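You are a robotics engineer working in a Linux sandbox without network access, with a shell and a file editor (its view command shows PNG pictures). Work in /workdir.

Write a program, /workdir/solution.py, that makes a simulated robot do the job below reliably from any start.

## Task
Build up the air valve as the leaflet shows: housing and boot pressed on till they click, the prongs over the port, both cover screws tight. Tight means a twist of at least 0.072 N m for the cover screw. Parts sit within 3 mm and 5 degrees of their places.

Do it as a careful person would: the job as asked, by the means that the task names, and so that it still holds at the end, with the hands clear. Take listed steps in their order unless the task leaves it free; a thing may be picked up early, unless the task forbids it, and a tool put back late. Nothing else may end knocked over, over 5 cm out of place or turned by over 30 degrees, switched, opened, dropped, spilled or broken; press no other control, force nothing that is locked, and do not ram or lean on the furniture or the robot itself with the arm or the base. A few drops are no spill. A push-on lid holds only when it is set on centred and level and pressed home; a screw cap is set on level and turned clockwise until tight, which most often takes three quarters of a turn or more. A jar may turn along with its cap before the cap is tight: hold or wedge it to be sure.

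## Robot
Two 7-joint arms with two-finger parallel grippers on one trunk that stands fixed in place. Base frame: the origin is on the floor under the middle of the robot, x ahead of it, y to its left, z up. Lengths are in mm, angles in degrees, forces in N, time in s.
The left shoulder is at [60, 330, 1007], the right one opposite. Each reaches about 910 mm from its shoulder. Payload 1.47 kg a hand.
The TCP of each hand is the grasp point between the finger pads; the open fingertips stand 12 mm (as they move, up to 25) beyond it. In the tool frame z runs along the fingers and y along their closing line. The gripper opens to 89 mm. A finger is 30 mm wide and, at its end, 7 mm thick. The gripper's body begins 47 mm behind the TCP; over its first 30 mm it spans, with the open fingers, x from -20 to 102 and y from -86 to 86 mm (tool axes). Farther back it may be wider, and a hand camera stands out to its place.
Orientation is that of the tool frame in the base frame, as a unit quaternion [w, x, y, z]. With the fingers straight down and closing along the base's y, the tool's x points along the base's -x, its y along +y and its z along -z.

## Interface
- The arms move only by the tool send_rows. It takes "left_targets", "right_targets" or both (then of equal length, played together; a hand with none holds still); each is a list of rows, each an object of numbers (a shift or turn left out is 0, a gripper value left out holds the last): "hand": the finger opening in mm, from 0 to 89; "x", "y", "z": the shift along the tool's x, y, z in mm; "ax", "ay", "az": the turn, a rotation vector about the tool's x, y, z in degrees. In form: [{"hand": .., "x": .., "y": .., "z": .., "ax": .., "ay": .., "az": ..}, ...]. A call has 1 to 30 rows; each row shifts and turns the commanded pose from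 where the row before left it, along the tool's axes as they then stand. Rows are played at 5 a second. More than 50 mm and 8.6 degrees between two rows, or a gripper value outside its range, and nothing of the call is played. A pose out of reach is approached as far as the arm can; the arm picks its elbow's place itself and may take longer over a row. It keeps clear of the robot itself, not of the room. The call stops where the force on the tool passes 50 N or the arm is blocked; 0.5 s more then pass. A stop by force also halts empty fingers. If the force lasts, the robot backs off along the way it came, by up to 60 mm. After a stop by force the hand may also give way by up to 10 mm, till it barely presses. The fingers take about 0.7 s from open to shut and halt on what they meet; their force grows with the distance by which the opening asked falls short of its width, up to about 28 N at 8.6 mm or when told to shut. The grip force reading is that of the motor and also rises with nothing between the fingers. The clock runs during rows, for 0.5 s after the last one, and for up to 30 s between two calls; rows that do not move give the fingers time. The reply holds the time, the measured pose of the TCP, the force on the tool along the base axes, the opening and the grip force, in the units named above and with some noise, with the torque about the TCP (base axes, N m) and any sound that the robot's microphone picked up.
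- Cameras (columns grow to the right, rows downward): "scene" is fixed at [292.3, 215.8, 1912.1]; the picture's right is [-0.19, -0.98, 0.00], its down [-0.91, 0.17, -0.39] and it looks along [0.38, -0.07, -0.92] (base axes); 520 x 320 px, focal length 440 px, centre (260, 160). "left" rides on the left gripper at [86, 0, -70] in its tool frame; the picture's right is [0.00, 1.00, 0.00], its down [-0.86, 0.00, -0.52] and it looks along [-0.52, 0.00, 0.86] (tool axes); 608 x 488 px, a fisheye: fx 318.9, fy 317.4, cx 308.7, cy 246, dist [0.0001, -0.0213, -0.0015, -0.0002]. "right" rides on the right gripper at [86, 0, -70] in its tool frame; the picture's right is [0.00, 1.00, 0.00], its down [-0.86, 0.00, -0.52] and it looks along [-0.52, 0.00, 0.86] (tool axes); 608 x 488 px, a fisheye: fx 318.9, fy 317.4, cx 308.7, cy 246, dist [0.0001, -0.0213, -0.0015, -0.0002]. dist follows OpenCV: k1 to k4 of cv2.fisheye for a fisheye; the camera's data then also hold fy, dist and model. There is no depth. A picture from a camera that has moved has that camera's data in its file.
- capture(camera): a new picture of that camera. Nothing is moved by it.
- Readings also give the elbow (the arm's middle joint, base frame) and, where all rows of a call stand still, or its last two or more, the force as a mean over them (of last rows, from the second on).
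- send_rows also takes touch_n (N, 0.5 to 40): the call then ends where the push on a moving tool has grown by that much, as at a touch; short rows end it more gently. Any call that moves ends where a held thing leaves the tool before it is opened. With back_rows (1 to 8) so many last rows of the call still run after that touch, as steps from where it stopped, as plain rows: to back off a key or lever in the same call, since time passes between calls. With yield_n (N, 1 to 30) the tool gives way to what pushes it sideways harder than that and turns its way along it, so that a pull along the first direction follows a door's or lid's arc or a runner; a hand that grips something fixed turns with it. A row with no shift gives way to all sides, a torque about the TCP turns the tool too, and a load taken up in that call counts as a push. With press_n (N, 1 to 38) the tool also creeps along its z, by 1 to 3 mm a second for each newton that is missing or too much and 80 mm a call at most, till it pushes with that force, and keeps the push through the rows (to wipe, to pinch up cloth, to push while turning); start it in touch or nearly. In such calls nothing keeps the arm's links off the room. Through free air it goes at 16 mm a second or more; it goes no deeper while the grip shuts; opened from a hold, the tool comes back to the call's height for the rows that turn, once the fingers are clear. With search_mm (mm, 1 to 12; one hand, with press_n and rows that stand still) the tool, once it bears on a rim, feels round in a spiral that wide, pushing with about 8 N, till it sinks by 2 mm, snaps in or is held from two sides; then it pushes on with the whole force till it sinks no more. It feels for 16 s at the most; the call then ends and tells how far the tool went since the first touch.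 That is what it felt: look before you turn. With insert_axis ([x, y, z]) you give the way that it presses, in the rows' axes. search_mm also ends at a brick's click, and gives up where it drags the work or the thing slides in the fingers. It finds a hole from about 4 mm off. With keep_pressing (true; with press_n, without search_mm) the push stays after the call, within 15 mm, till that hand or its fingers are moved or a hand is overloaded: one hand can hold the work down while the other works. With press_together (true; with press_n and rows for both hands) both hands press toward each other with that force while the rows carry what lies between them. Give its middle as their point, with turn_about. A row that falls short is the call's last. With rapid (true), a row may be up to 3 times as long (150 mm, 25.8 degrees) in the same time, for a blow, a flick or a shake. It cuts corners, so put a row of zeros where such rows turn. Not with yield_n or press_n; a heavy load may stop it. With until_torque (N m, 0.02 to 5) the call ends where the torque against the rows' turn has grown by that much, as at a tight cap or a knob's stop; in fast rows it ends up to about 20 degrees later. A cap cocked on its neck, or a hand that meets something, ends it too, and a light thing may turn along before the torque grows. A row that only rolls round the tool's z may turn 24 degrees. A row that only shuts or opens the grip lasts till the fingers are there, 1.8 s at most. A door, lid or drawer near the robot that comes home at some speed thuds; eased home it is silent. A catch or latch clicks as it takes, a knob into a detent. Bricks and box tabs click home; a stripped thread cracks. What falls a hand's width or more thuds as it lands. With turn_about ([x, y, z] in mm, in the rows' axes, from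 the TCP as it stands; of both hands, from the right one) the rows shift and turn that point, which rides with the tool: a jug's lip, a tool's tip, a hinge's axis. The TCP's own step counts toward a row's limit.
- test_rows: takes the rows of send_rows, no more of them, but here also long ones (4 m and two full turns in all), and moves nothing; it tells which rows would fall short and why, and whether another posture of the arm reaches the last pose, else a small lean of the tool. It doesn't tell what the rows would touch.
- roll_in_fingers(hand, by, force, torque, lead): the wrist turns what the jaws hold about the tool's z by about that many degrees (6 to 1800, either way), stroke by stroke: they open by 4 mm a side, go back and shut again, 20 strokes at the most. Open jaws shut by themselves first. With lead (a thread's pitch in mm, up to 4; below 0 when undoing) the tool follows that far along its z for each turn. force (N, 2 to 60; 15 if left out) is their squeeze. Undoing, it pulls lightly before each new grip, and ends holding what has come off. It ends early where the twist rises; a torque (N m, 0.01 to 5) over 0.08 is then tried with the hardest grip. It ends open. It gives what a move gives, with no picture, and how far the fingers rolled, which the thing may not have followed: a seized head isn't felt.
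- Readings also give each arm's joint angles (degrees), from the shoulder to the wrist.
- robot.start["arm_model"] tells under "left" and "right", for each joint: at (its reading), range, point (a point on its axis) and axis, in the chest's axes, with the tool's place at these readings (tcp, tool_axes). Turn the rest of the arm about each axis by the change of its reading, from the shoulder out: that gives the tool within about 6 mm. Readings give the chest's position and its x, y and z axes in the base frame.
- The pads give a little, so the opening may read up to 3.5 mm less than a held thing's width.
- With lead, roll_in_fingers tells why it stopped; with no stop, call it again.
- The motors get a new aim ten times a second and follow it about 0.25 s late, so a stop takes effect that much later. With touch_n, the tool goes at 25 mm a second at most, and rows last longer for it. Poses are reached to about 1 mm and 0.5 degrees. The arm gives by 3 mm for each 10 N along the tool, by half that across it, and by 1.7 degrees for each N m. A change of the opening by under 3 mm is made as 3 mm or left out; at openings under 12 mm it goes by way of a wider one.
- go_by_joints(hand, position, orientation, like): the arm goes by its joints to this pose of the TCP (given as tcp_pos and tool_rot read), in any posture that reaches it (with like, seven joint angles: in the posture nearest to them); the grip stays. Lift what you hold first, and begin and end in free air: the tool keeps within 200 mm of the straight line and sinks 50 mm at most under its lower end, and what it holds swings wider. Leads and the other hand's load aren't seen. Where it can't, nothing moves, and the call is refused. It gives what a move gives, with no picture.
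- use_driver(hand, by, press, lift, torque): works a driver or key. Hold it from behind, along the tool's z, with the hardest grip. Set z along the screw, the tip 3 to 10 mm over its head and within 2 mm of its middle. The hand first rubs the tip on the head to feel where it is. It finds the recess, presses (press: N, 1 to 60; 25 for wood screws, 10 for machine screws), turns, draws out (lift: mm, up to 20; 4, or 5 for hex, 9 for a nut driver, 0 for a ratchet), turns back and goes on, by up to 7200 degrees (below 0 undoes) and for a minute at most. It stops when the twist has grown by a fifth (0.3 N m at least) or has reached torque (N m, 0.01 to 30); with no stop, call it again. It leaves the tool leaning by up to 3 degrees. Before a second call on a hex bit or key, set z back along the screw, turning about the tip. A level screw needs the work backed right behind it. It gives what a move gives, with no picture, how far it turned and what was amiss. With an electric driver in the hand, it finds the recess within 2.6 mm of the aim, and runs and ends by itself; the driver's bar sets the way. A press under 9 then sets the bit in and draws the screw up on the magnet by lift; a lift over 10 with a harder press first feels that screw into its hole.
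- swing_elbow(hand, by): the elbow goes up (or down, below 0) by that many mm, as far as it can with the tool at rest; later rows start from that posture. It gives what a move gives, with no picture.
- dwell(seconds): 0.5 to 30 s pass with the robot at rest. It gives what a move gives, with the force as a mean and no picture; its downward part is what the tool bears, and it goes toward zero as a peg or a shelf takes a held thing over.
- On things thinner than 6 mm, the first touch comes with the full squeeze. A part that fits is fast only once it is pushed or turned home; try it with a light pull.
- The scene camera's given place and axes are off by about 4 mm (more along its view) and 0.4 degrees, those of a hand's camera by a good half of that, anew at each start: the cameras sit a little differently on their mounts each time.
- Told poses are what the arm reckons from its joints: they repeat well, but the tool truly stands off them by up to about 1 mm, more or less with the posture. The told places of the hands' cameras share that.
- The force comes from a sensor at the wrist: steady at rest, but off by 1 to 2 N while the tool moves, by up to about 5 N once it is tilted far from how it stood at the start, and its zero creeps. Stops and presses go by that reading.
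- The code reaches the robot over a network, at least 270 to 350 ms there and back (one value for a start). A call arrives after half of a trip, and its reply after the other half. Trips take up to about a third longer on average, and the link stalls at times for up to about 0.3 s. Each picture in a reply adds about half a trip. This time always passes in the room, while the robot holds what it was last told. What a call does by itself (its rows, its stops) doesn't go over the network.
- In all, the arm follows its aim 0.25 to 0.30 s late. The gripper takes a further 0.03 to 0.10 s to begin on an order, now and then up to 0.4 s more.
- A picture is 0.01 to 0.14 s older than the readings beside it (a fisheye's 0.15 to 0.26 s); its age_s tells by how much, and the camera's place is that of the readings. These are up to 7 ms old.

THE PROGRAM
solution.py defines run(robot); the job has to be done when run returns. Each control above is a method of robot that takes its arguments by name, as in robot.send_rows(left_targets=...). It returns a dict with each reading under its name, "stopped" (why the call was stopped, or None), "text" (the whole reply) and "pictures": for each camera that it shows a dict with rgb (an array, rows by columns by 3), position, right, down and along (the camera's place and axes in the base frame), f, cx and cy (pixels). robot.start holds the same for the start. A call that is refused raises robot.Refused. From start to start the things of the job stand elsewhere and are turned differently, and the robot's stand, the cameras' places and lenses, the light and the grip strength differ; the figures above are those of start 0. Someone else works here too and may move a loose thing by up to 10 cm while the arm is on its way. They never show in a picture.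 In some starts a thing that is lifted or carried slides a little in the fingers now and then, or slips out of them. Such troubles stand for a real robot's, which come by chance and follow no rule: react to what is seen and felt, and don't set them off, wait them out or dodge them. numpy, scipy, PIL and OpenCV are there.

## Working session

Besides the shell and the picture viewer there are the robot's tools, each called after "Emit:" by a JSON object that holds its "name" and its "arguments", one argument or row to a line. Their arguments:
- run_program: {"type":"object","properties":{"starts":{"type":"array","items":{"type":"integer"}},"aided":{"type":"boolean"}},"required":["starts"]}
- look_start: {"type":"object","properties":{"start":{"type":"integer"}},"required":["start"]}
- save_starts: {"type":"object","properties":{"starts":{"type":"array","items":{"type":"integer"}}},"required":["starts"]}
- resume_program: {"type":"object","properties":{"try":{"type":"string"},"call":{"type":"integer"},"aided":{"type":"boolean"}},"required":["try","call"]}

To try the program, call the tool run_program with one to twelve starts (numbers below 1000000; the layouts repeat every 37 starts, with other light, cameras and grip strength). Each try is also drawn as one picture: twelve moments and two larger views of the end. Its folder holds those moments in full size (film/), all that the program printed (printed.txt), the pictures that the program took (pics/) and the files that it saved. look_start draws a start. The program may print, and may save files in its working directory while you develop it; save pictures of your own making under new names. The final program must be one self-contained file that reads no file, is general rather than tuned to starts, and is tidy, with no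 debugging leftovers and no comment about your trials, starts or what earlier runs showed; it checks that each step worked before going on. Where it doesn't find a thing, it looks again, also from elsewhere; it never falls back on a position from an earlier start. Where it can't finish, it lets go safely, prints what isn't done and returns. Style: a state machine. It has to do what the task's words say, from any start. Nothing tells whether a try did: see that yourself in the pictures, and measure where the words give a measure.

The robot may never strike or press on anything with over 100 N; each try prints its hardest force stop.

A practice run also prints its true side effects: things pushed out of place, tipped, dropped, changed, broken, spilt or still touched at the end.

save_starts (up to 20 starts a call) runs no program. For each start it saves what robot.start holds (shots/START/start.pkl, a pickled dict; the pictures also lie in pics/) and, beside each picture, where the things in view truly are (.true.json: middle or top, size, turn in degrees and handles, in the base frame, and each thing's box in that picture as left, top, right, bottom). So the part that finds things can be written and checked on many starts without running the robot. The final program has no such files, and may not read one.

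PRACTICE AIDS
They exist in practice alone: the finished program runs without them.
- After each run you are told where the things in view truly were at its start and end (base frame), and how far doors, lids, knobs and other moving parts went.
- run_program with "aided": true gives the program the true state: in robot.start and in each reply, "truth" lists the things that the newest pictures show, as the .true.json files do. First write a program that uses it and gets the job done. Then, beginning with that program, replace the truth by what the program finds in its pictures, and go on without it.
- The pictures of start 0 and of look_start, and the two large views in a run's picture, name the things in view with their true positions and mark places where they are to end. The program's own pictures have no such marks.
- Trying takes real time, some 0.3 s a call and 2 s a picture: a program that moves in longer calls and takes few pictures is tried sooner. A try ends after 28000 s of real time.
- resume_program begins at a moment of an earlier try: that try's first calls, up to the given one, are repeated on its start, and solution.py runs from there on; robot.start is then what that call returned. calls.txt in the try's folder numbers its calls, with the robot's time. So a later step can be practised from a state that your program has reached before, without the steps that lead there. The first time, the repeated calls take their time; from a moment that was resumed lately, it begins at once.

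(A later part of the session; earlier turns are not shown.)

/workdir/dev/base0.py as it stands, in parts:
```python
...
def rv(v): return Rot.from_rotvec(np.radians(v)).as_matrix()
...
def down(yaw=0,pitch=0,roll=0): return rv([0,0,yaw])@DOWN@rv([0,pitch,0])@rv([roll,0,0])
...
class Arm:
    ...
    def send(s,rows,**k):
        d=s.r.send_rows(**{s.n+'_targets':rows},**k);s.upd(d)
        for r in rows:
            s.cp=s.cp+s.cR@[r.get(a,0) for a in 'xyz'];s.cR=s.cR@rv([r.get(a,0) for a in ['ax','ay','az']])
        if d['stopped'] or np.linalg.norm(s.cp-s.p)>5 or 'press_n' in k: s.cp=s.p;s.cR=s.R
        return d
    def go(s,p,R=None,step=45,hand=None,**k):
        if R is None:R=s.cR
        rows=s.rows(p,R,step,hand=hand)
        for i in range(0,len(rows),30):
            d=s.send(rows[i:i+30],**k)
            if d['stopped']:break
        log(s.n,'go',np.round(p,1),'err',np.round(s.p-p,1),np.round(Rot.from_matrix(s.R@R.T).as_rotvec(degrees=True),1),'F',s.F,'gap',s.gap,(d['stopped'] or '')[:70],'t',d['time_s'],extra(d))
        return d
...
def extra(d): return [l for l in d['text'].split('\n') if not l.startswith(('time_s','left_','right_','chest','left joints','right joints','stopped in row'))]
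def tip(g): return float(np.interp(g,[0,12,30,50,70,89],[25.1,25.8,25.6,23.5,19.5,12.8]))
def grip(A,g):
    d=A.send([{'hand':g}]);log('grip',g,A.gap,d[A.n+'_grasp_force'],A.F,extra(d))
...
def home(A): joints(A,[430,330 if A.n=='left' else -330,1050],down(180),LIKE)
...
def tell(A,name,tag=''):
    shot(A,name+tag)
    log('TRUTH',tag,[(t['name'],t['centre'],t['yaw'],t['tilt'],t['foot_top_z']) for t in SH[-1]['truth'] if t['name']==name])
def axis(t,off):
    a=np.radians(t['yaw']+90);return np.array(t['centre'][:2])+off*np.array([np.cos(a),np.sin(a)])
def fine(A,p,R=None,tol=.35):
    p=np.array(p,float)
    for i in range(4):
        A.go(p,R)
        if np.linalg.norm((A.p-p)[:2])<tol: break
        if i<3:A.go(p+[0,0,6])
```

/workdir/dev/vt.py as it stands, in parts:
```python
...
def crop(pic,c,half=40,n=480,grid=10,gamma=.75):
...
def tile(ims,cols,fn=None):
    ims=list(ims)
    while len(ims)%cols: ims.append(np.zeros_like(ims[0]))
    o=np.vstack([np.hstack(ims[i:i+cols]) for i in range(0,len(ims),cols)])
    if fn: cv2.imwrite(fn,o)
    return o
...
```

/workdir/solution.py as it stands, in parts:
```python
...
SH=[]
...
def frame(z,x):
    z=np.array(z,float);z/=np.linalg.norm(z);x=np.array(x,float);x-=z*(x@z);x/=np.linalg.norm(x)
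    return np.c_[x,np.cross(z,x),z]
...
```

```bash
cd /workdir; grep -h -E "grip|TRUTH|stopped|tips|press" runs/009*/log.txt | sed 's/stopped in row.*by as m[a-z]*/TOUCH/' | cut -c1-200
```

```text
grip 0 24.5 28.2 [0.5 0.  0.3] []
TRUTH above [('inlet spring', [596.0, 30.0, 874.0], 19.0, 1, [858.0, 889.0])]
left go [595.   30.  860.7] err [ 2.1 -0.8 17.4] [ 0.1 -0.   0.3] F [ 0.6 -0.1  0.1] gap 24.5 TOUCH t 32.7 []
tips at 852.4444444444445 foot at 829.4444444444445
TRUTH down [('inlet spring', [597.0, 30.0, 844.0], 19.0, 1, [829.0, 859.0])]
grip 30 30.4 0.0 [ 0.6 -0.1 -0.2] []
TRUTH after [('inlet spring', [604.0, 30.0, 836.0], 17.0, 33, [816.0, 857.0])]
grip 0 11.9 28.1 [ 0.2 -0.2  0.2] []
TRUTH above [('inlet poppet', [595.0, 31.0, 879.0], -75.0, 1, [860.0, 897.0])]
left go [595.   30.  845.8] err [-0.2  0.1 60.3] [ 0.   0.1 -0.1] F [-0.3 -0.1  0.7] gap 11.9 TOUCH t 54.7 []
tips at 880.3000000000001 foot at 854.3000000000001
TRUTH down [('inlet poppet', [595.0, 30.0, 873.0], -75.0, 1, [854.0, 892.0])]
grip 17 16.8 0.0 [ 0.3 -0.4  0.4] []
TRUTH after [('inlet poppet', [583.0, 31.0, 861.0], -77.0, 24, [835.0, 887.0])]
grip 0 10.8 27.4 [-1.  -0.3  2.7] ['stops so far: 1, the hardest at 50 N']
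left go [540. 345. 904.] err [  0.1   0.1 -51.4] [-0.   0.   0.2] F [ 0.3 -0.1 -0.2] gap 0.0 stopped in row 2 (left hand): the held thing left the tool; the comman t 70.9 ['stops so far: 1, the hardes
left go [595.   30.  852.6] err [-10.6  62.9   0.2] [0.5 0.2 0. ] F [0.2 1.1 0.8] gap 0.0 stopped in row 8 (left hand): the force on the tool passed its limit a t 73.3 ['stops so far: 2, the hardest a
left go [595.   30.  879.7] err [3.2 9.4 6.2] [1.  0.3 0.3] F [-4.4 10.   0.2] gap 0.0 stopped in row 1 (left hand): the force on the tool passed its limit a t 78.7 ['stops so far: 3, the hardest at 6
TRUTH above [('fibre gasket', [578.0, 317.0, 758.0], -87.0, 9, [752.0, 764.0])]
left go [595.   30.  868.7] err [ 4.  13.5 15. ] [1.  0.3 0.3] F [-1.3  8.2 -2.6] gap 0.0 TOUCH t 82.6 ['stops so far: 3, the hardest at 62 N']
tips at 863.0 foot at 864.0
TRUTH down [('fibre gasket', [578.0, 316.0, 758.0], -87.0, 9, [752.0, 764.0])]
grip 69 69.3 0.1 [ 0.4 -0.3  0.1] ['stops so far: 3, the hardest at 62 N']
TRUTH after [('fibre gasket', [578.0, 316.0, 758.0], -87.0, 9, [752.0, 764.0])]
left go [605.  195.  821.8] err [ 0.5 -1.9 12.3] [-0.2  0.  -0.1] F [-0.1 -0.2  1.1] gap 21.7 TOUCH t 95.7 ['stops so far: 3, the hardest at 62 N']
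grip 0 0.0 22.4 [0.6 0.2 0.2] ['stops so far: 3, the hardest at 62 N']
TRUTH above [('piston housing', [647.0, 166.0, 780.0], -90.0, 0, [752.0, 808.0])]
tips at 883.8111111111111 foot at 839.8111111111111
press 792.6111111111111 [ 0.2 -0.3  0.1] ['stops so far: 3, the hardest at 62 N'] None
TRUTH down [('piston housing', [647.0, 166.0, 780.0], -90.0, 0, [752.0, 808.0])]
grip 18 17.5 0.1 [-3.3  0.9  1.5] ['stops so far: 3, the hardest at 62 N']
TRUTH after [('piston housing', [647.0, 166.0, 780.0], -90.0, 0, [752.0, 808.0])]
left go [515.  221.  805.6] err [0.5 0.4 6.1] [-0.2 -0.2  0. ] F [ 0.  -0.2  1.2] gap 44.1 TOUCH t 125.8 ['stops so far: 3, the hardest at 62 N']
grip 0 0.0 23.0 [-0.1  0.4  1.9] ['stops so far: 3, the hardest at 62 N']
TRUTH above [('piston spring', [526.0, 193.0, 770.0], -24.0, 0, [752.0, 787.0])]
tips at 868.9 foot at 840.9
TRUTH down [('piston spring', [526.0, 193.0, 770.0], -24.0, 0, [752.0, 787.0])]
grip 35 34.6 0.0 [0.3 0.1 0.1] ['stops so far: 3, the hardest at 62 N']
TRUTH after [('piston spring', [526.0, 193.0, 770.0], -24.0, 0, [752.0, 787.0])]
grip 0 14.0 27.7 [0.2 0.3 0.2] ['stops so far: 3, the hardest at 62 N']
TRUTH above [('valve piston', [595.0, 29.0, 933.0], -117.0, 0, [910.0, 956.0])]
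left go [595.   30.  905.8] err [ 0.8 -1.2 11.7] [ 0.2  0.1 -0.1] F [ 0.6  0.2 -0.2] gap 14.0 TOUCH t 178.1 ['stops so far: 3, the hardest at 62 N']
tips at 891.7222222222222 foot at 857.7222222222222
TRUTH down [('valve piston', [596.0, 29.0, 881.0], -117.0, 0, [857.0, 904.0])]
grip 19.0 19.2 0.1 [0.5 0.2 0.1] ['stops so far: 3, the hardest at 62 N']
TRUTH after [('valve piston', [545.0, 87.0, 776.0], 173.0, 11, [747.0, 805.0])]
right go [ 638.  -217.   785.2] err [ 1.  -0.3  4.1] [ 0.3 -0.  -0.2] F [-0.3 -0.1  0.8] gap 46.5 TOUCH t 194.8 ['stops so far: 3, the hardest at 62 N']
grip 0 0.0 22.8 [-0.2 -0.2 -0.2] ['stops so far: 3, the hardest at 62 N']
TRUTH above [('rubber buffer', [648.0, -246.0, 759.0], -11.0, 0, [752.0, 766.0])]
tips at 878.5200000000001 foot at 870.5200000000001
TRUTH down [('rubber buffer', [648.0, -246.0, 759.0], -11.0, 0, [752.0, 766.0])]
grip 38 38.1 0.0 [-0.3  0.  -0.1] ['stops so far: 3, the hardest at 62 N']
TRUTH after [('rubber buffer', [648.0, -246.0, 759.0], -11.0, 0, [752.0, 766.0])]
right go [ 657.  -288.   784.8] err [-0.2  1.4  3.4] [ 0.1 -0.1  0.2] F [-0.8 -0.3  0.7] gap 51.4 TOUCH t 221.4 ['stops so far: 3, the hardest at 62 N']
grip 0 0.0 23.0 [-0.2 -0.1  0. ] ['stops so far: 3, the hardest at 62 N']
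TRUTH above [('thrust ring', [666.0, -300.0, 761.0], -91.0, 21, [752.0, 770.0])]
tips at 888.14 foot at 888.14
TRUTH down [('thrust ring', [666.0, -300.0, 761.0], -91.0, 21, [752.0, 770.0])]
grip 42 41.6 0.1 [-0.2 -0.1 -0.1] ['stops so far: 3, the hardest at 62 N']
TRUTH after [('thrust ring', [666.0, -300.0, 761.0], -91.0, 21, [752.0, 770.0])]
right go [ 650.  -120.   800.7] err [0.9 0.6 6.4] [-0.5 -0.1 -0.2] F [0.  0.2 0.3] gap 38.8 TOUCH t 252.3 ['stops so far: 3, the hardest at 62 N']
grip 0 0.0 23.0 [-0.1  0.   0. ] ['stops so far: 3, the hardest at 62 N']
TRUTH above [('top cover', [652.0, -149.0, 767.0], -90.0, 0, [752.0, 783.0])]
tips at 915.5333333333334 foot at 892.5333333333334
TRUTH down [('top cover', [652.0, -149.0, 767.0], -90.0, 0, [752.0, 783.0])]
grip 29 28.7 0.0 [ 0.   0.  -0.2] ['stops so far: 3, the hardest at 62 N']
TRUTH after [('top cover', [652.0, -149.0, 767.0], -90.0, 0, [752.0, 783.0])]
```

```bash
cd /workdir; grep -n -A12 "poppet.*24, \[835" runs/009*/log.txt | cut -c1-330 | head -8; cat > /tmp/a.py <<'E'
import sys; sys.path.insert(0,'dev')
from vt import *
log=pickle.load(open('runs/009_start12/log.pkl','rb'))
tile([crop(log[i]['pic'],[595,30,852],45,380) for i in (0,1,2,5)],4,'v/a.png')
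E
python3 /tmp/a.py; sed -n 28,42p runs/009*/calls.txt
```

```text
40:TRUTH after [('inlet poppet', [583.0, 31.0, 861.0], -77.0, 24, [835.0, 887.0])]
41-left go [540.  345.  951.1] err [-0.7  0.5  0.2] [-0.2 -0.2  0. ] F [ 0.  -0.3  0. ] gap 75.9  t 64.6 []
42-left go [540.  345.  809.7] err [0.4 0.5 1.1] [-0.2 -0.2  0.2] F [0.5 0.2 0.7] gap 75.9  t 66.3 []
43-left go [540.  345.  779.7] err [ 0.6 -0.6  0.2] [-0.2 -0.2  0.2] F [ 0.3 -0.1  0.3] gap 75.9  t 68.3 []
44-grip 0 10.8 27.4 [-1.  -0.3  2.7] ['stops so far: 1, the hardest at 50 N']
45-left go [540. 345. 904.] err [  0.1   0.1 -51.4] [-0.   0.   0.2] F [ 0.3 -0.1 -0.2] gap 0.0 stopped in row 2 (left hand): the held thing left the tool; the comman t 70.9 ['stops so far: 1, the hardest at 50 N']
46-left go [595.   30.  852.6] err [-10.6  62.9   0.2] [0.5 0.2 0. ] F [0.2 1.1 0.8] gap 0.0 stopped in row 8 (left hand): the force on the tool passed its limit a t 73.3 ['stops so far: 2, the hardest at 50 N']
47-left go [595.   30.  879.7] err [ 0.5 12.9  0.8] [1.1 0.4 0.3] F [-7.5 17.9  6.6] gap 0.0  t 74.5 ['stops so far: 2, the hardest at 50 N']
28 47.1 s send_rows
29 48.4 s send_rows
30 49.5 s send_rows
31 50.5 s send_rows
32 51.5 s send_rows
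33 52.6 s send_rows
34 52.9 s capture
35 54.7 s send_rows
36 55.0 s capture
37 56.4 s send_rows
38 58.2 s send_rows
39 60.8 s send_rows
40 61.1 s capture
41 64.6 s send_rows
42 66.3 s send_rows
```

View /workdir/v/a.png

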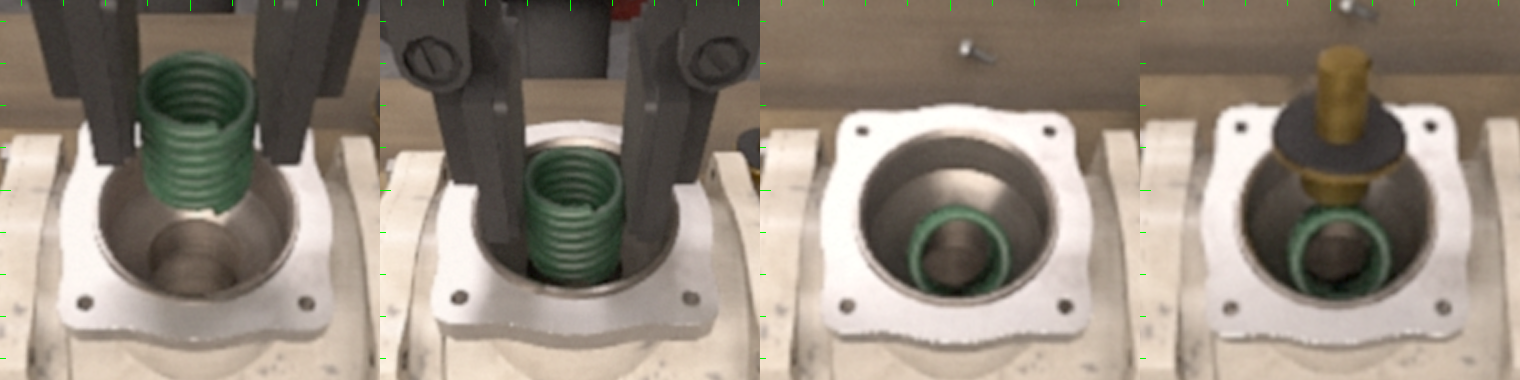

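```bash
cd /workdir
cat dev/base0.py > solution.py; cat >> solution.py <<'E'
def servo_test(L):
    for base,Rr in [([595,30,930],down(150)),([620,100,900],down(160,0)@rv([0,40,0]))]:
        p=np.array(base,float)
        L.go(p+[0,0,60],Rr)
        for off in ([0,0,10],[0,0,30],[6,6,10]):
            e=[]
            for i in range(4):
                L.go(p+off);L.go(p,step=45);e.append(np.round(L.p-p,1).tolist())
            log('REP',off,e)
        e=[]
        for i in range(8):
            L.go(L.cp+(p-L.p));e.append(np.round(L.p-p,1).tolist())
        log('REP closed',e)
        for k in range(2):
            e=[];L.go(p+[0,0,40]);
            for i in range(8):
                L.go(p+[0,0,35-5*i],step=3,touch_n=3);e.append(np.round(L.p-L.cp,1).tolist())
            log('REP desc',e)
        for amp in (1,2.5):
            e=[]
            for i in range(4):
                p2=p+np.random.uniform(-1,1,3);L.go(p2)
                rows=[];prev=np.zeros(3)
                for j,a in enumerate([1,-.8,.6,-.45,.3,-.2,.1,0]):
                    v=amp*a*np.array([1,1,0.]);d=L.cR.T@(v-prev);prev=v;rows.append(dict(zip('xyz',map(float,d))))
                L.send(rows);e.append(np.round(L.p-p2,1).tolist())
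            log('REP dither',amp,e)
def run(robot):
    L=Arm(robot,'left');R=Arm(robot,'right')
    T={t['name']:t for t in robot.start['truth']}
    B=np.array(T['valve board']['centre'][:2])
    home(L);home(R)
    if T['inlet poppet']['centre'][1]<100: return servo_test(L)
    def put(A,name,w,depth,ztop,yaw=180,off=(0,0),xy=None,zmin=840,opn=5,press=0,touch=2.5,yaw2=None,xo=14,tilt=0):
        t=T[name];xy=np.array(t['centre'][:2]) if xy is None else xy
        R1=down(yaw)@rv([0,tilt,0]);R2=down(yaw2 or yaw)@rv([0,tilt,0])
        c=np.array([-15 if tilt else 0,0,tip(w)-(1 if tilt else 0)])
        p=np.r_[xy+off,t['foot_top_z'][1]-depth]-R1@c
        A.go([p[0],p[1],max(A.cp[2],900)],R1,hand=min(89,w+xo));A.go(p+[0,0,30]);A.go(p,step=8,touch_n=4);grip(A,0)
        H=t['size'][2];dp=A.p-p
        assert A.gap>w-3
        d=A.go(p*[1,1,0]+[0,0,ztop+H+50]);g=A.gap
        assert not d['stopped']
        q=np.r_[B+off,ztop+H-depth+8]-R2@c+[0,0,dp[2]]
        A.go(q*[1,1,0]+[0,0,A.cp[2]],R2);fine(A,q);tell(A,name,'above')
        A.go([q[0],q[1],zmin-(R2@c)[2]],step=3,touch_n=touch);z=(A.p+R2@c)[2];log('tips at',z,'foot at',z+depth-H-dp[2])
        if press:
            d=A.send([{}]*8,press_n=press);log('press',A.p[2]-tip(w)+depth-H,A.F,extra(d),d['stopped'])
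        tell(A,name,'down')
        grip(A,min(89,max(g,w)+opn));A.go(A.cp+[0,0,45]);A.send([{'hand':89},{}]);tell(A,name,'after')
    put(L,'inlet spring',25,6,852,zmin=843,tilt=42,yaw2=155,opn=3.5)
    put(L,'inlet poppet',12,11,852,zmin=820)
    put(L,'fibre gasket',64,4,852,yaw=180,yaw2=90,zmin=849,xo=12)
    put(L,'piston housing',13,12,854,yaw=90,off=(-35,0),xy=axis(T['piston housing'],3),zmin=885,press=30,xo=9)
    put(L,'piston spring',30,7,904,zmin=870)
    put(L,'valve piston',14,12,904,zmin=880)
    home(L)
    put(R,'rubber buffer',34,6,925,zmin=880,opn=4,xo=12)
    put(R,'thrust ring',38,5,925,zmin=890,opn=4)
    put(R,'top cover',24,8,920,xy=axis(T['top cover'],7),zmin=915)
E
```

```text
(no output)
```

Emit:
{"name": "run_program", "arguments": {
  "starts": [12,35],
  "aided": true
}}

```text
start 12: the program crashed; ended at 177 s after 110 calls; force stops 0; side effects: av buffer is still touched; picture: runs/010_start12/film.png
truly, at the start (base frame, mm): inlet spring middle [743.0, 286.0, 755.0], turned 19.0 degrees; inlet poppet middle [492.0, 124.0, 770.0], turned -75.0 degrees; fibre gasket middle [540.0, 345.0, 761.0], turned -90.0 degrees; piston spring middle [515.0, 221.0, 770.0], turned -25.0 degrees; valve piston middle [715.0, 385.0, 763.0], turned -118.0 degrees; rubber buffer middle [638.0, -217.0, 759.0], turned -11.0 degrees; thrust ring middle [657.0, -288.0, 762.0], turned -90.0 degrees; top cover middle [643.0, -120.0, 767.0], turned -90.0 degrees; plunger middle [595.0, -222.0, 771.0], turned -90.0 degrees; piston housing middle [637.0, 195.0, 780.0], turned -90.0 degrees; dust boot middle [592.0, -288.0, 762.0], turned -90.0 degrees; cross screwdriver middle [520.0, -195.0, 767.0], turned -90.0 degrees; mounted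 air valve middle [593.0, 30.0, 802.0], turned -90.0 degrees; valve board middle [595.0, 30.0, 752.0], turned -90.0 degrees
truly, at the end (base frame, mm): inlet spring middle [605.0, 29.0, 836.0], turned 2.0 degrees; inlet poppet middle [587.0, 35.0, 860.0], turned -68.0 degrees; fibre gasket middle [601.0, 34.0, 856.0], turned 177.0 degrees; piston spring middle [781.0, 40.0, 754.0], turned 173.0 degrees; valve piston middle [721.0, 41.0, 761.0], turned -38.0 degrees; rubber buffer middle [638.0, -217.0, 759.0], turned -12.0 degrees; thrust ring middle [657.0, -288.0, 762.0], turned -90.0 degrees; top cover middle [643.0, -120.0, 767.0], turned -90.0 degrees; plunger middle [595.0, -222.0, 771.0], turned -90.0 degrees; piston housing middle [732.0, 42.0, 780.0], turned -80.0 degrees; cover screw middle [737.0, -233.0, 743.0], turned -90.0 degrees; cover screw middle [450.0, 42.0, 743.0], turned 122.0 degrees; dust boot middle [592.0, -288.0, 762.0], turned -90.0 degrees; cross screwdriver middle [520.0, -195.0, 767.0], turned -90.0 degrees; mounted air valve middle [593.0, 30.0, 802.0], turned -90.0 degrees; valve board middle [595.0, 30.0, 752.0], turned -90.0 degrees
Traceback (most recent call last):
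  File "solution.py", line 147, in run
    put(R,'rubber buffer',34,6,925,zmin=880,opn=4,xo=12)
    ~~~^^^^^^^^^^^^^^^^^^^^^^^^^^^^^^^^^^^^^^^^^^^^^^^^^
  File "solution.py", line 130, in put
    assert A.gap>w-3
           ^^^^^^^^^
AssertionError

start 35: the program ran to its end; ended at 191 s after 136 calls; force stops 0; side effects: none; picture: runs/010_start35/film.png
truly, at the start (base frame, mm): inlet spring middle [741.0, 264.0, 755.0], turned 26.0 degrees; inlet poppet middle [497.0, 18.0, 770.0], turned 29.0 degrees; fibre gasket middle [540.0, 345.0, 761.0], turned -90.0 degrees; piston spring middle [605.0, 289.0, 770.0], turned 175.0 degrees; valve piston middle [632.0, 415.0, 763.0], turned -118.0 degrees; rubber buffer middle [657.0, -222.0, 759.0], turned -90.0 degrees; thrust ring middle [657.0, -288.0, 762.0], turned -90.0 degrees; top cover middle [643.0, -120.0, 767.0], turned -90.0 degrees; plunger middle [595.0, -222.0, 771.0], turned -90.0 degrees; piston housing middle [637.0, 195.0, 780.0], turned -90.0 degrees; dust boot middle [605.0, -360.0, 750.0], turned -33.0 degrees; cross screwdriver middle [520.0, -195.0, 767.0], turned -90.0 degrees; mounted air valve middle [593.0, 30.0, 802.0], turned -90.0 degrees; valve board middle [595.0, 30.0, 752.0], turned -90.0 degrees
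truly, at the end (base frame, mm): inlet spring middle [741.0, 264.0, 755.0], turned 26.0 degrees; inlet poppet middle [497.0, 18.0, 770.0], turned 29.0 degrees; fibre gasket middle [540.0, 345.0, 761.0], turned -90.0 degrees; piston spring middle [605.0, 289.0, 770.0], turned 175.0 degrees; valve piston middle [632.0, 415.0, 763.0], turned -118.0 degrees; rubber buffer middle [657.0, -222.0, 759.0], turned -90.0 degrees; thrust ring middle [657.0, -288.0, 762.0], turned -90.0 degrees; top cover middle [643.0, -120.0, 767.0], turned -90.0 degrees; plunger middle [595.0, -222.0, 771.0], turned -90.0 degrees; piston housing middle [637.0, 195.0, 780.0], turned -90.0 degrees; cover screw middle [727.0, 24.0, 743.0], turned -136.0 degrees; cover screw middle [709.0, 106.0, 743.0], turned 0.0 degrees; dust boot middle [605.0, -360.0, 750.0], turned -33.0 degrees; mounted air valve middle [593.0, 30.0, 802.0], turned -90.0 degrees; valve board middle [595.0, 30.0, 752.0], turned -90.0 degrees; valve leaflet middle [884.0, 27.0, 873.0], turned -88.0 degrees
```

```bash
cd /workdir; grep -h -E "grip 0|TRUTH|stopped|tips|press|REP" runs/010*/log.txt | sed 's/stopped in row.*by as m[a-z]*/TOUCH/; s/\.0,/,/g' | cut -c1-220
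```

```text
grip 0 24.5 28.2 [-0.1  0.1  0. ] []
TRUTH above [('inlet spring', [595, 30, 875.0], -6, 0, [860, 890.0])]
left go [590.2  32.3 871.4] err [1.3 0.2 9.4] [ 0.1 -0.   0.2] F [0.6 0.2 0.8] gap 24.5 TOUCH t 33.7 []
tips at 852.4403923742356 foot at 828.5
TRUTH down [('inlet spring', [597, 30, 844.0], -6, 0, [829, 859.0])]
TRUTH after [('inlet spring', [604, 29, 836.0], 1, 26, [816, 856.0])]
grip 0 11.9 27.6 [0.3 0.2 0.3] []
TRUTH above [('inlet poppet', [595, 30, 879.0], -74, 0, [860, 897.0])]
left go [595.   30.  845.8] err [-1.  -0.1 60.1] [-0.2  0.   0. ] F [ 0.2 -0.1  0.5] gap 11.9 TOUCH t 59.3 []
tips at 880.1 foot at 854.1
TRUTH down [('inlet poppet', [595, 30, 872.0], -74, 0, [854, 891.0])]
TRUTH after [('inlet poppet', [583, 35, 861.0], -71, 25, [834, 888.0])]
grip 0 64.0 27.9 [0.6 0.  0.5] []
TRUTH above [('fibre gasket', [595, 31, 862.0], -180, 4, [858, 865.0])]
left go [595.   30.  869.7] err [-0.6 -0.4  3.9] [ 0.2 -0.1  0. ] F [0.4 0.4 0.4] gap 64.0 TOUCH t 82.3 []
tips at 852.9 foot at 853.8000000000001
TRUTH down [('fibre gasket', [595, 31, 855.0], -180, 4, [851, 859.0])]
TRUTH after [('fibre gasket', [593, 32, 852.0], 179, 3, [849, 856.0])]
grip 0 13.6 27.9 [0.6 0.  0.5] []
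TRUTH above [('piston housing', [594, 33, 907.0], -84, 8, [867, 947.0])]
left go [560.   30.  910.8] err [ 1.6  1.  23.3] [ 0.2 -0.3  0. ] F [1.8 0.  2.3] gap 13.3 TOUCH t 107.4 []
tips at 908.3111111111111 foot at 864.5
press 862.0111111111111 [-2.   0.1 27.9] [] None
TRUTH down [('piston housing', [597, 30, 905.0], -80, 10, [866, 944.0])]
TRUTH after [('piston housing', [595, 30, 886.0], -79, 16, [837, 934.0])]
grip 0 29.7 27.5 [0.5 0.  0.2] []
TRUTH above [('piston spring', [596, 30, 930.0], -25, 1, [912, 947.0])]
left go [595.   30.  895.6] err [ 0.4  0.5 38. ] [0.5 0.2 0.2] F [ 0.3  0.3 -0.1] gap 29.7 TOUCH t 134.2 []
tips at 908.0 foot at 878.4
TRUTH down [('piston spring', [596, 31, 896.0], -25, 0, [878, 914.0])]
TRUTH after [('piston spring', [598, 31, 890.0], -24, 18, [868, 912.0])]
grip 0 14.0 27.8 [ 0.3 -0.3 -0.1] []
TRUTH above [('valve piston', [594, 30, 936.0], -118, 1, [912, 959.0])]
left go [595.   30.  905.8] err [-0.6  0.1 63.8] [-0.2 -0.1 -0.1] F [ 0.8 -0.1  0.1] gap 14.0 TOUCH t 158.8 []
tips at 943.8222222222222 foot at 910.7
TRUTH down [('valve piston', [594, 30, 934.0], -118, 1, [911, 957.0])]
TRUTH after [('valve piston', [721, 41, 761.0], -38, 139, [716, 806.0])]
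grip 0 29.7 28.4 [-0.5 -0.3  2.2] []
REP [0, 0, 10] [[-0.6, -0.2, 0.4], [-0.3, -0.2, 0.3], [-0.2, -0.4, -0.4], [-0.7, -0.2, 0.1]]
REP [0, 0, 30] [[-0.7, -0.2, 1.5], [0.5, -0.1, 0.3], [0.2, 0.2, 0.1], [0.5, -0.1, 0.6]]
REP [6, 6, 10] [[0.2, -0.5, 0.4], [-0.2, -0.5, 0.0], [-0.5, 0.3, 0.3], [0, 0.1, 0.9]]
REP closed [[0.1, 0.3, -0.4], [-0.7, -1, -0.4], [-0.1, 0.4, -0.6], [0.8, -0.5, 0.4], [-0.2, 0.3, 0.5], [-0.1, 0.2, -0.9], [-0.3, 0.3, 0.4], [0.7, -0.5, 0.2]]
REP desc [[-0.4, 0.5, -0.1], [-0.1, -0.6, 0.3], [0.1, -0.5, 0.0], [0.1, -0.6, 0.1], [0.1, -0.6, 0.2], [0, -0.7, 0.2], [-0.1, -0.8, 0.1], [0, -0.9, 0.1]]
REP desc [[0, -0.8, 0.3], [0.5, 0, -0.1], [0.2, -0.2, 0.6], [0.3, -0.3, 0.2], [0.2, -0.4, -0.3], [0, -0.2, 0.5], [0.1, -0.3, 0.1], [-0.1, -0.6, 0.4]]
REP dither 1 [[-0.2, -0.6, 0.2], [-0.3, -0.4, 0.0], [-0, -0.4, 0.2], [0.2, -0.7, -0.1]]
REP dither 2.5 [[-0.2, -0.4, -0.1], [0.2, 0.1, 0.2], [0.3, -0.3, -0.1], [0.1, 0.1, 0.4]]
REP [0, 0, 10] [[-0.1, -0.5, 0.3], [0.3, 0, 0.1], [0.5, -0.1, -0.3], [0.6, -0.2, 0.1]]
REP [0, 0, 30] [[1, 0.4, 0.3], [0.2, -0.1, 0.1], [-0.1, 0.2, -0.7], [0.7, -0.1, 0.8]]
REP [6, 6, 10] [[0, -0.3, 0.0], [0.4, 0.7, 0.1], [0.2, 0.2, 0.7], [0.4, 0.6, 0.4]]
REP closed [[-0.2, -0.3, -0.8], [-0.3, -0.4, 0.5], [0.5, 0.2, 0.5], [0.1, 0.2, -0.8], [-0.3, -0.6, 0.5], [0.4, 0.4, -0.7], [0.4, 0.1, 0.6], [-0.4, -0.6, 0.2]]
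REP desc [[0, 0.3, -0.2], [0.1, 0, 0.3], [0, 0.1, -0.3], [0.3, 0.1, 0.6], [0.3, 0, 0.2], [0.3, 0, 0.4], [0.1, 0.1, 0.2], [0.3, 0.2, 1.0]]
REP desc [[0.2, 0.3, 0.3], [0.8, 0.4, 0.4], [0.5, 0.2, 0.0], [0.5, 0.2, 0.4], [0.2, -0.3, 0.9], [0.3, -0.1, 0.2], [0.4, 0.1, 1.1], [0.3, -0.2, 0.7]]
REP dither 1 [[0.6, 0, 0.9], [0.5, 0.3, 0.5], [0.2, 0.5, 0.4], [0.4, 0.6, 0.5]]
REP dither 2.5 [[0.3, 1, 0.5], [0.2, 0.8, 0.2], [0.4, 0.9, 0.2], [0.2, 1, 0.7]]
```

```bash
cd /workdir; mkdir -p src
cat > src/a_geometry.py <<'E'
"""Builds up the air valve shown on the leaflet.

Every part is found by fitting its outline to pictures of the hand cameras. Grasps are planned
against a height map of the bench. A state machine takes each part through find, pick, fit and
verify, and goes back to looking whenever a check fails.

Lengths are in mm and angles in degrees; poses are 4 x 4 matrices in the base frame.
"""
import itertools
from dataclasses import dataclass, field

import cv2
import numpy as np
from scipy import ndimage
from scipy.spatial.transform import Rotation

# ------------------------------------------------------------------------------------ geometry

UP = np.array([0.0, 0.0, 1.0])


class Trouble(Exception):
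    """A step did not go as planned."""


def unit(v):
    v = np.asarray(v, float)
    return v / (np.linalg.norm(v, axis=-1, keepdims=True) + 1e-12)


def turn(vector):
    return Rotation.from_rotvec(np.asarray(vector, float), degrees=True).as_matrix()


def turn_of(matrix):
    return Rotation.from_matrix(matrix[:3, :3]).as_rotvec(degrees=True)


def swing(a, b):
    """The shortest rotation that takes direction a to direction b."""
    axis = np.cross(a, b)
    if np.linalg.norm(axis) < 1e-9:
        axis = np.cross(a, [0.6, 0.8, 0.0])
    return turn(unit(axis) * angle(a, b))


def angle(a, b):
    return float(np.degrees(np.arccos(np.clip(unit(a) @ unit(b), -1, 1))))


def wrap(degrees):
    return (degrees + 180) % 360 - 180


def heading(degrees):
    return np.array([np.cos(np.radians(degrees)), np.sin(np.radians(degrees)), 0.0])


def bearing(v):
    return float(np.degrees(np.arctan2(v[1], v[0])))


def pose(position=(0, 0, 0), rotation=None):
    matrix = np.eye(4)
    matrix[:3, 3] = position
    if rotation is not None:
        matrix[:3, :3] = rotation[:3, :3]
    return matrix


def inverse(matrix):
    return pose(-matrix[:3, :3].T @ matrix[:3, 3], matrix[:3, :3].T)


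def apply(matrix, points):
    return np.asarray(points, float) @ matrix[:3, :3].T + matrix[:3, 3]


def shifted(matrix, by):
    return pose(matrix[:3, 3] + by, matrix)


def raised(matrix, by):
    return shifted(matrix, by * UP)


def turned(matrix, vector, about):
    """The pose after a rotation about a point of the base frame."""
    rotation = turn(vector)
    return pose(about + rotation @ (matrix[:3, 3] - about), rotation @ matrix[:3, :3])


def tilt_of(matrix):
    return angle(matrix[:3, 2], UP)


def span(low, high, step):
    return np.linspace(low, high, max(2, int(np.ceil(abs(high - low) / step)) + 1))


def lattice(*axes):
    return np.stack(np.meshgrid(*axes, indexing="ij"), -1).reshape(-1, len(axes))


E
cat > src/d_arm.py <<'E'
# ------------------------------------------------------------------------------------ the arms

FINGERS_DOWN = np.diag([1.0, -1.0, -1.0])       # the camera is on the side away from the robot
ARM_LENGTH, WRIST_BACK, WRIST_SIDE = 646.0, 246.7, 76.0
ELBOW_UP = [0, -10, 0, 100, 0, 100, 0]
MAX_TWIST = 150
OPEN = 89.0


def tool_rotation(direction, twist):
    """Fingers along `direction`, rolled by `twist` from the posture with the camera outward."""
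    return swing(-UP, direction) @ turn(twist * UP) @ FINGERS_DOWN


def twist_of(tool):
    return bearing(swing(tool[:3, 2], -UP) @ tool[:3, 0])


def blend(a, b, share):
    """A tool pose between two others, on a way that keeps the last joint off its stop."""
    lean_a, lean_b = turn_of(swing(-UP, a[:3, 2])), turn_of(swing(-UP, b[:3, 2]))
    direction = turn(lean_a + share * (lean_b - lean_a)) @ -UP
    twist = twist_of(a) + share * (twist_of(b) - twist_of(a))
    return pose(a[:3, 3] + share * (b[:3, 3] - a[:3, 3]), tool_rotation(direction, twist))


class Arm:
    """One arm with its gripper and camera. `tool` is the measured pose, `aim` the commanded one."""

    def __init__(self, robot, name):
        self.robot, self.name = robot, name
        self.side = 1 if name == "left" else -1
        self.shoulder = (np.array(robot.start["chest position"])
                         + robot.start["arm_model"][name]["point"][1])
        self.mount = np.eye(4)          # correction of the camera's told pose, in the tool frame
        self.read(robot.start)
        self.aim = self.tool

    def read(self, reply):
        w, x, y, z = reply[f"{self.name}_tool_rot"]
        self.tool = pose(reply[f"{self.name}_tcp_pos"],
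                         Rotation.from_quat([x, y, z, w]).as_matrix())
        self.gap = reply[f"{self.name}_finger_gap"]
        self.force = np.array(reply[f"{self.name}_ft_force"])
        self.torque = np.array(reply[f"{self.name}_ft_torque"])
        self.reply = reply

    def wrist(self, tool):
        along = tool[:3, 2]
        back = tool[:3, 3] - WRIST_BACK * along
        inward = swing(-UP, along) @ unit((self.shoulder - back) * [1, 1, 0])
        return back + WRIST_SIDE * inward

    def slack(self, tool):
        """How much farther the arm could stretch at this pose."""
        return ARM_LENGTH - np.linalg.norm(self.wrist(tool) - self.shoulder)

    def outward(self, point):
        return unit((point - self.shoulder) * [1, 1, 0])

    def strain(self, tool):
        """How far the last joint is from the middle of its range."""
        return abs(twist_of(tool) - bearing(self.outward(self.wrist(tool))))

    def reaches(self, tool, slack=0.0):
        return self.slack(tool) >= slack and self.strain(tool) <= MAX_TWIST

    def leaned(self, tool, slack=0.0):
        """The pose, leaned outward about the fingertips as far as the arm's length asks."""
        tips = apply(tool, [0, 0, 25])
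        axis = np.cross(self.outward(tips), UP)
        for lean in range(70):
            candidate = turned(tool, lean * axis, tips)
            if self.slack(candidate) >= slack:
                return candidate
        raise Trouble("a place is out of reach")

    def path(self, start, goal, step):
        count = max(np.linalg.norm(goal[:3, 3] - start[:3, 3]) / step,
                    (abs(twist_of(goal) - twist_of(start)) + angle(start[:3, 2], goal[:3, 2])) / 8)
        count = max(1, int(np.ceil(count)))
        return [blend(start, goal, (i + 1) / count) for i in range(count)]

    def play(self, poses, gap=None, **options):
        """Runs through the poses; returns why the arm stopped early, or None."""
        rows, ends, last = [], [], self.aim
        for goal in poses:
            change = inverse(last) @ goal
            count = int(max(np.linalg.norm(change[:3, 3]) / 49,
                            np.linalg.norm(turn_of(change)) / 8.5)) + 1
            for left in range(count, 0, -1):
                change = inverse(last) @ goal
                shift, rotation = change[:3, 3] / left, turn_of(change) / left
                rows.append(dict(zip(("x", "y", "z", "ax", "ay", "az"),
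                                     map(float, (*shift, *rotation)))))
                last = last @ pose(shift, turn(rotation))
                ends.append(last)
        if gap is not None:
            rows[0]["hand"] = float(np.clip(gap, 0, OPEN))
        for first in range(0, len(rows), 30):
            reply = self.robot.send_rows(**{f"{self.name}_targets": rows[first:first + 30]},
                                         **options)
            self.read(reply)
            self.aim = ends[first:first + 30][-1]
            drift = inverse(self.aim) @ self.tool
            if reply["stopped"] or "press_n" in options or np.linalg.norm(drift[:3, 3]) > 3:
                self.aim = self.tool
            elif len(rows) > 1:
                self.aim = self.aim @ pose(0.25 * drift[:3, 3], turn(0.25 * turn_of(drift)))
            if reply["stopped"]:
                return reply["stopped"]
        return None

    def move(self, *goals, step=40.0, gap=None):
        """Moves through free air."""
        poses, last = [], self.aim
        for goal in goals:
            poses += [self.leaned(p, -2.0) for p in self.path(last, goal, step)]
            last = goal
        stopped = self.play(poses, gap)
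        if stopped:
            raise Trouble(f"the {self.name} hand was stopped: {stopped}")
        if np.linalg.norm(self.tool[:3, 3] - poses[-1][:3, 3]) > 6:
            raise Trouble(f"the {self.name} hand fell short")

    def feel(self, goal, force=2.5, step=4.0):
        """Moves slowly towards the goal; tells whether something was touched on the way."""
        return bool(self.play(self.path(self.aim, goal, step), touch_n=force))

    def grip(self, gap):
        self.play([self.aim], gap)
        return self.gap

    def park(self):
        """Puts the hand aside, with the elbow up and the last joint in the middle of its range."""
        goal = pose([380, 400 * self.side, 1080], FINGERS_DOWN)
        x, y, z, w = Rotation.from_matrix(goal[:3, :3]).as_quat()
        try:
            self.read(self.robot.go_by_joints(hand=self.name, position=goal[:3, 3].tolist(),
                                              orientation=[w, x, y, z], like=ELBOW_UP))
        except self.robot.Refused:
            return False
        self.aim = self.tool
        return True

    def look(self):
        self.play([self.aim])
        return View(self.robot.capture(camera=self.name)["pictures"][self.name], self)


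E
cat > dev/collect.py <<'E'
import pickle
class View:
    def __init__(s,pic,arm): s.d=dict(pic=pic,tool=arm.tool,gap=arm.gap,hand=arm.name,q=arm.reply[arm.name+'_joint angles'])
def log(*a):
    with open('log.txt','a') as f: print(*a,file=f)
def run(robot):
    L,R=Arm(robot,'left'),Arm(robot,'right');SH=[];T={}
    def note(d):
        for t in d.get('truth',[]): T[(t['name'],tuple(t['centre']))]=t
    def shot(A,name,**k):
        A.play([A.aim]);d=robot.capture(camera=A.name);note(d)
        SH.append(dict(View(d['pictures'][A.name],A).d,name=name,**k))
        log(name,A.name,np.round(A.tool[:3,3]),SH[-1]['q'],A.reply['time_s'])
    def save(): pickle.dump(dict(shots=SH,truth=list(T.values())),open('data.pkl','wb'))
    note(robot.start)
    ok=[L.park(),R.park()]
    if not ok[0]: ok[0]=L.park()
    log('park',ok)
    def down_at(A,cam,lean=18,twist=0):
        Rr=tool_rotation(turn([0,-lean,0])@-UP,twist)
        return pose(np.array(cam)-Rr@[86,0,-70],Rr)
    for A in (L,R):
        A.move(down_at(A,[600,180*A.side,1180]));shot(A,'wide');A.move(pose([380,400*A.side,1080],FINGERS_DOWN))
    B=np.array([t for t in T.values() if t['name'] in('valve board','mounted air valve')][-1]['centre']);B[2]=740
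    def hover(A,c,dist,lean,twist):
        d=turn(np.cross(A.outward(c),UP)*lean)@-UP
        Rr=tool_rotation(d,bearing(A.outward(c))+twist)
        Tt=pose(c-d*dist,Rr)
        while A.slack(Tt)<3: Tt=turned(Tt,np.cross(A.outward(c),UP),c)
        return Tt
    def go(A,Tt,z=960):
        A.move(pose([*A.aim[:2,3],max(z,A.aim[2,3])],A.aim),pose([*Tt[:2,3],max(z,Tt[2,3])],Tt),Tt)
    for A in (L,R):
        s=A.side
        for dx,dy in [(-90,60),(-90,300),(90,300),(90,80)]:
            go(A,A.leaned(down_at(A,B+[dx,dy*s,300]),3));shot(A,'survey')
        c=B+[2,0,112]
        for dist,lean,tw in [(85,10,-80),(85,10,0),(85,10,80),(90,40,0)]:
            A.move(hover(A,c,dist,lean,tw));shot(A,'body')
        things=[t for t in T.values() if (t['centre'][1]-B[1])*s>0 and t['name'] not in('valve board','mounted air valve','valve leaflet','blue shorts','cross screwdriver')]
        for t in sorted(things,key=lambda t:t['centre'][1]*s):
            c=np.array(t['centre']);near=abs(c[1]-B[1])<150
            for tw in (-45,45):
                Tt=hover(A,c,150 if near else 105,20 if c[0]>B[0]+60 else 5,tw)
                go(A,Tt,930 if tw<0 else 0);shot(A,t['name'],truth=t)
        go(A,pose([380,400*A.side,1080],FINGERS_DOWN));save()
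E
cat src/a_geometry.py src/d_arm.py dev/collect.py > solution.py
```

```text
(no output)
```

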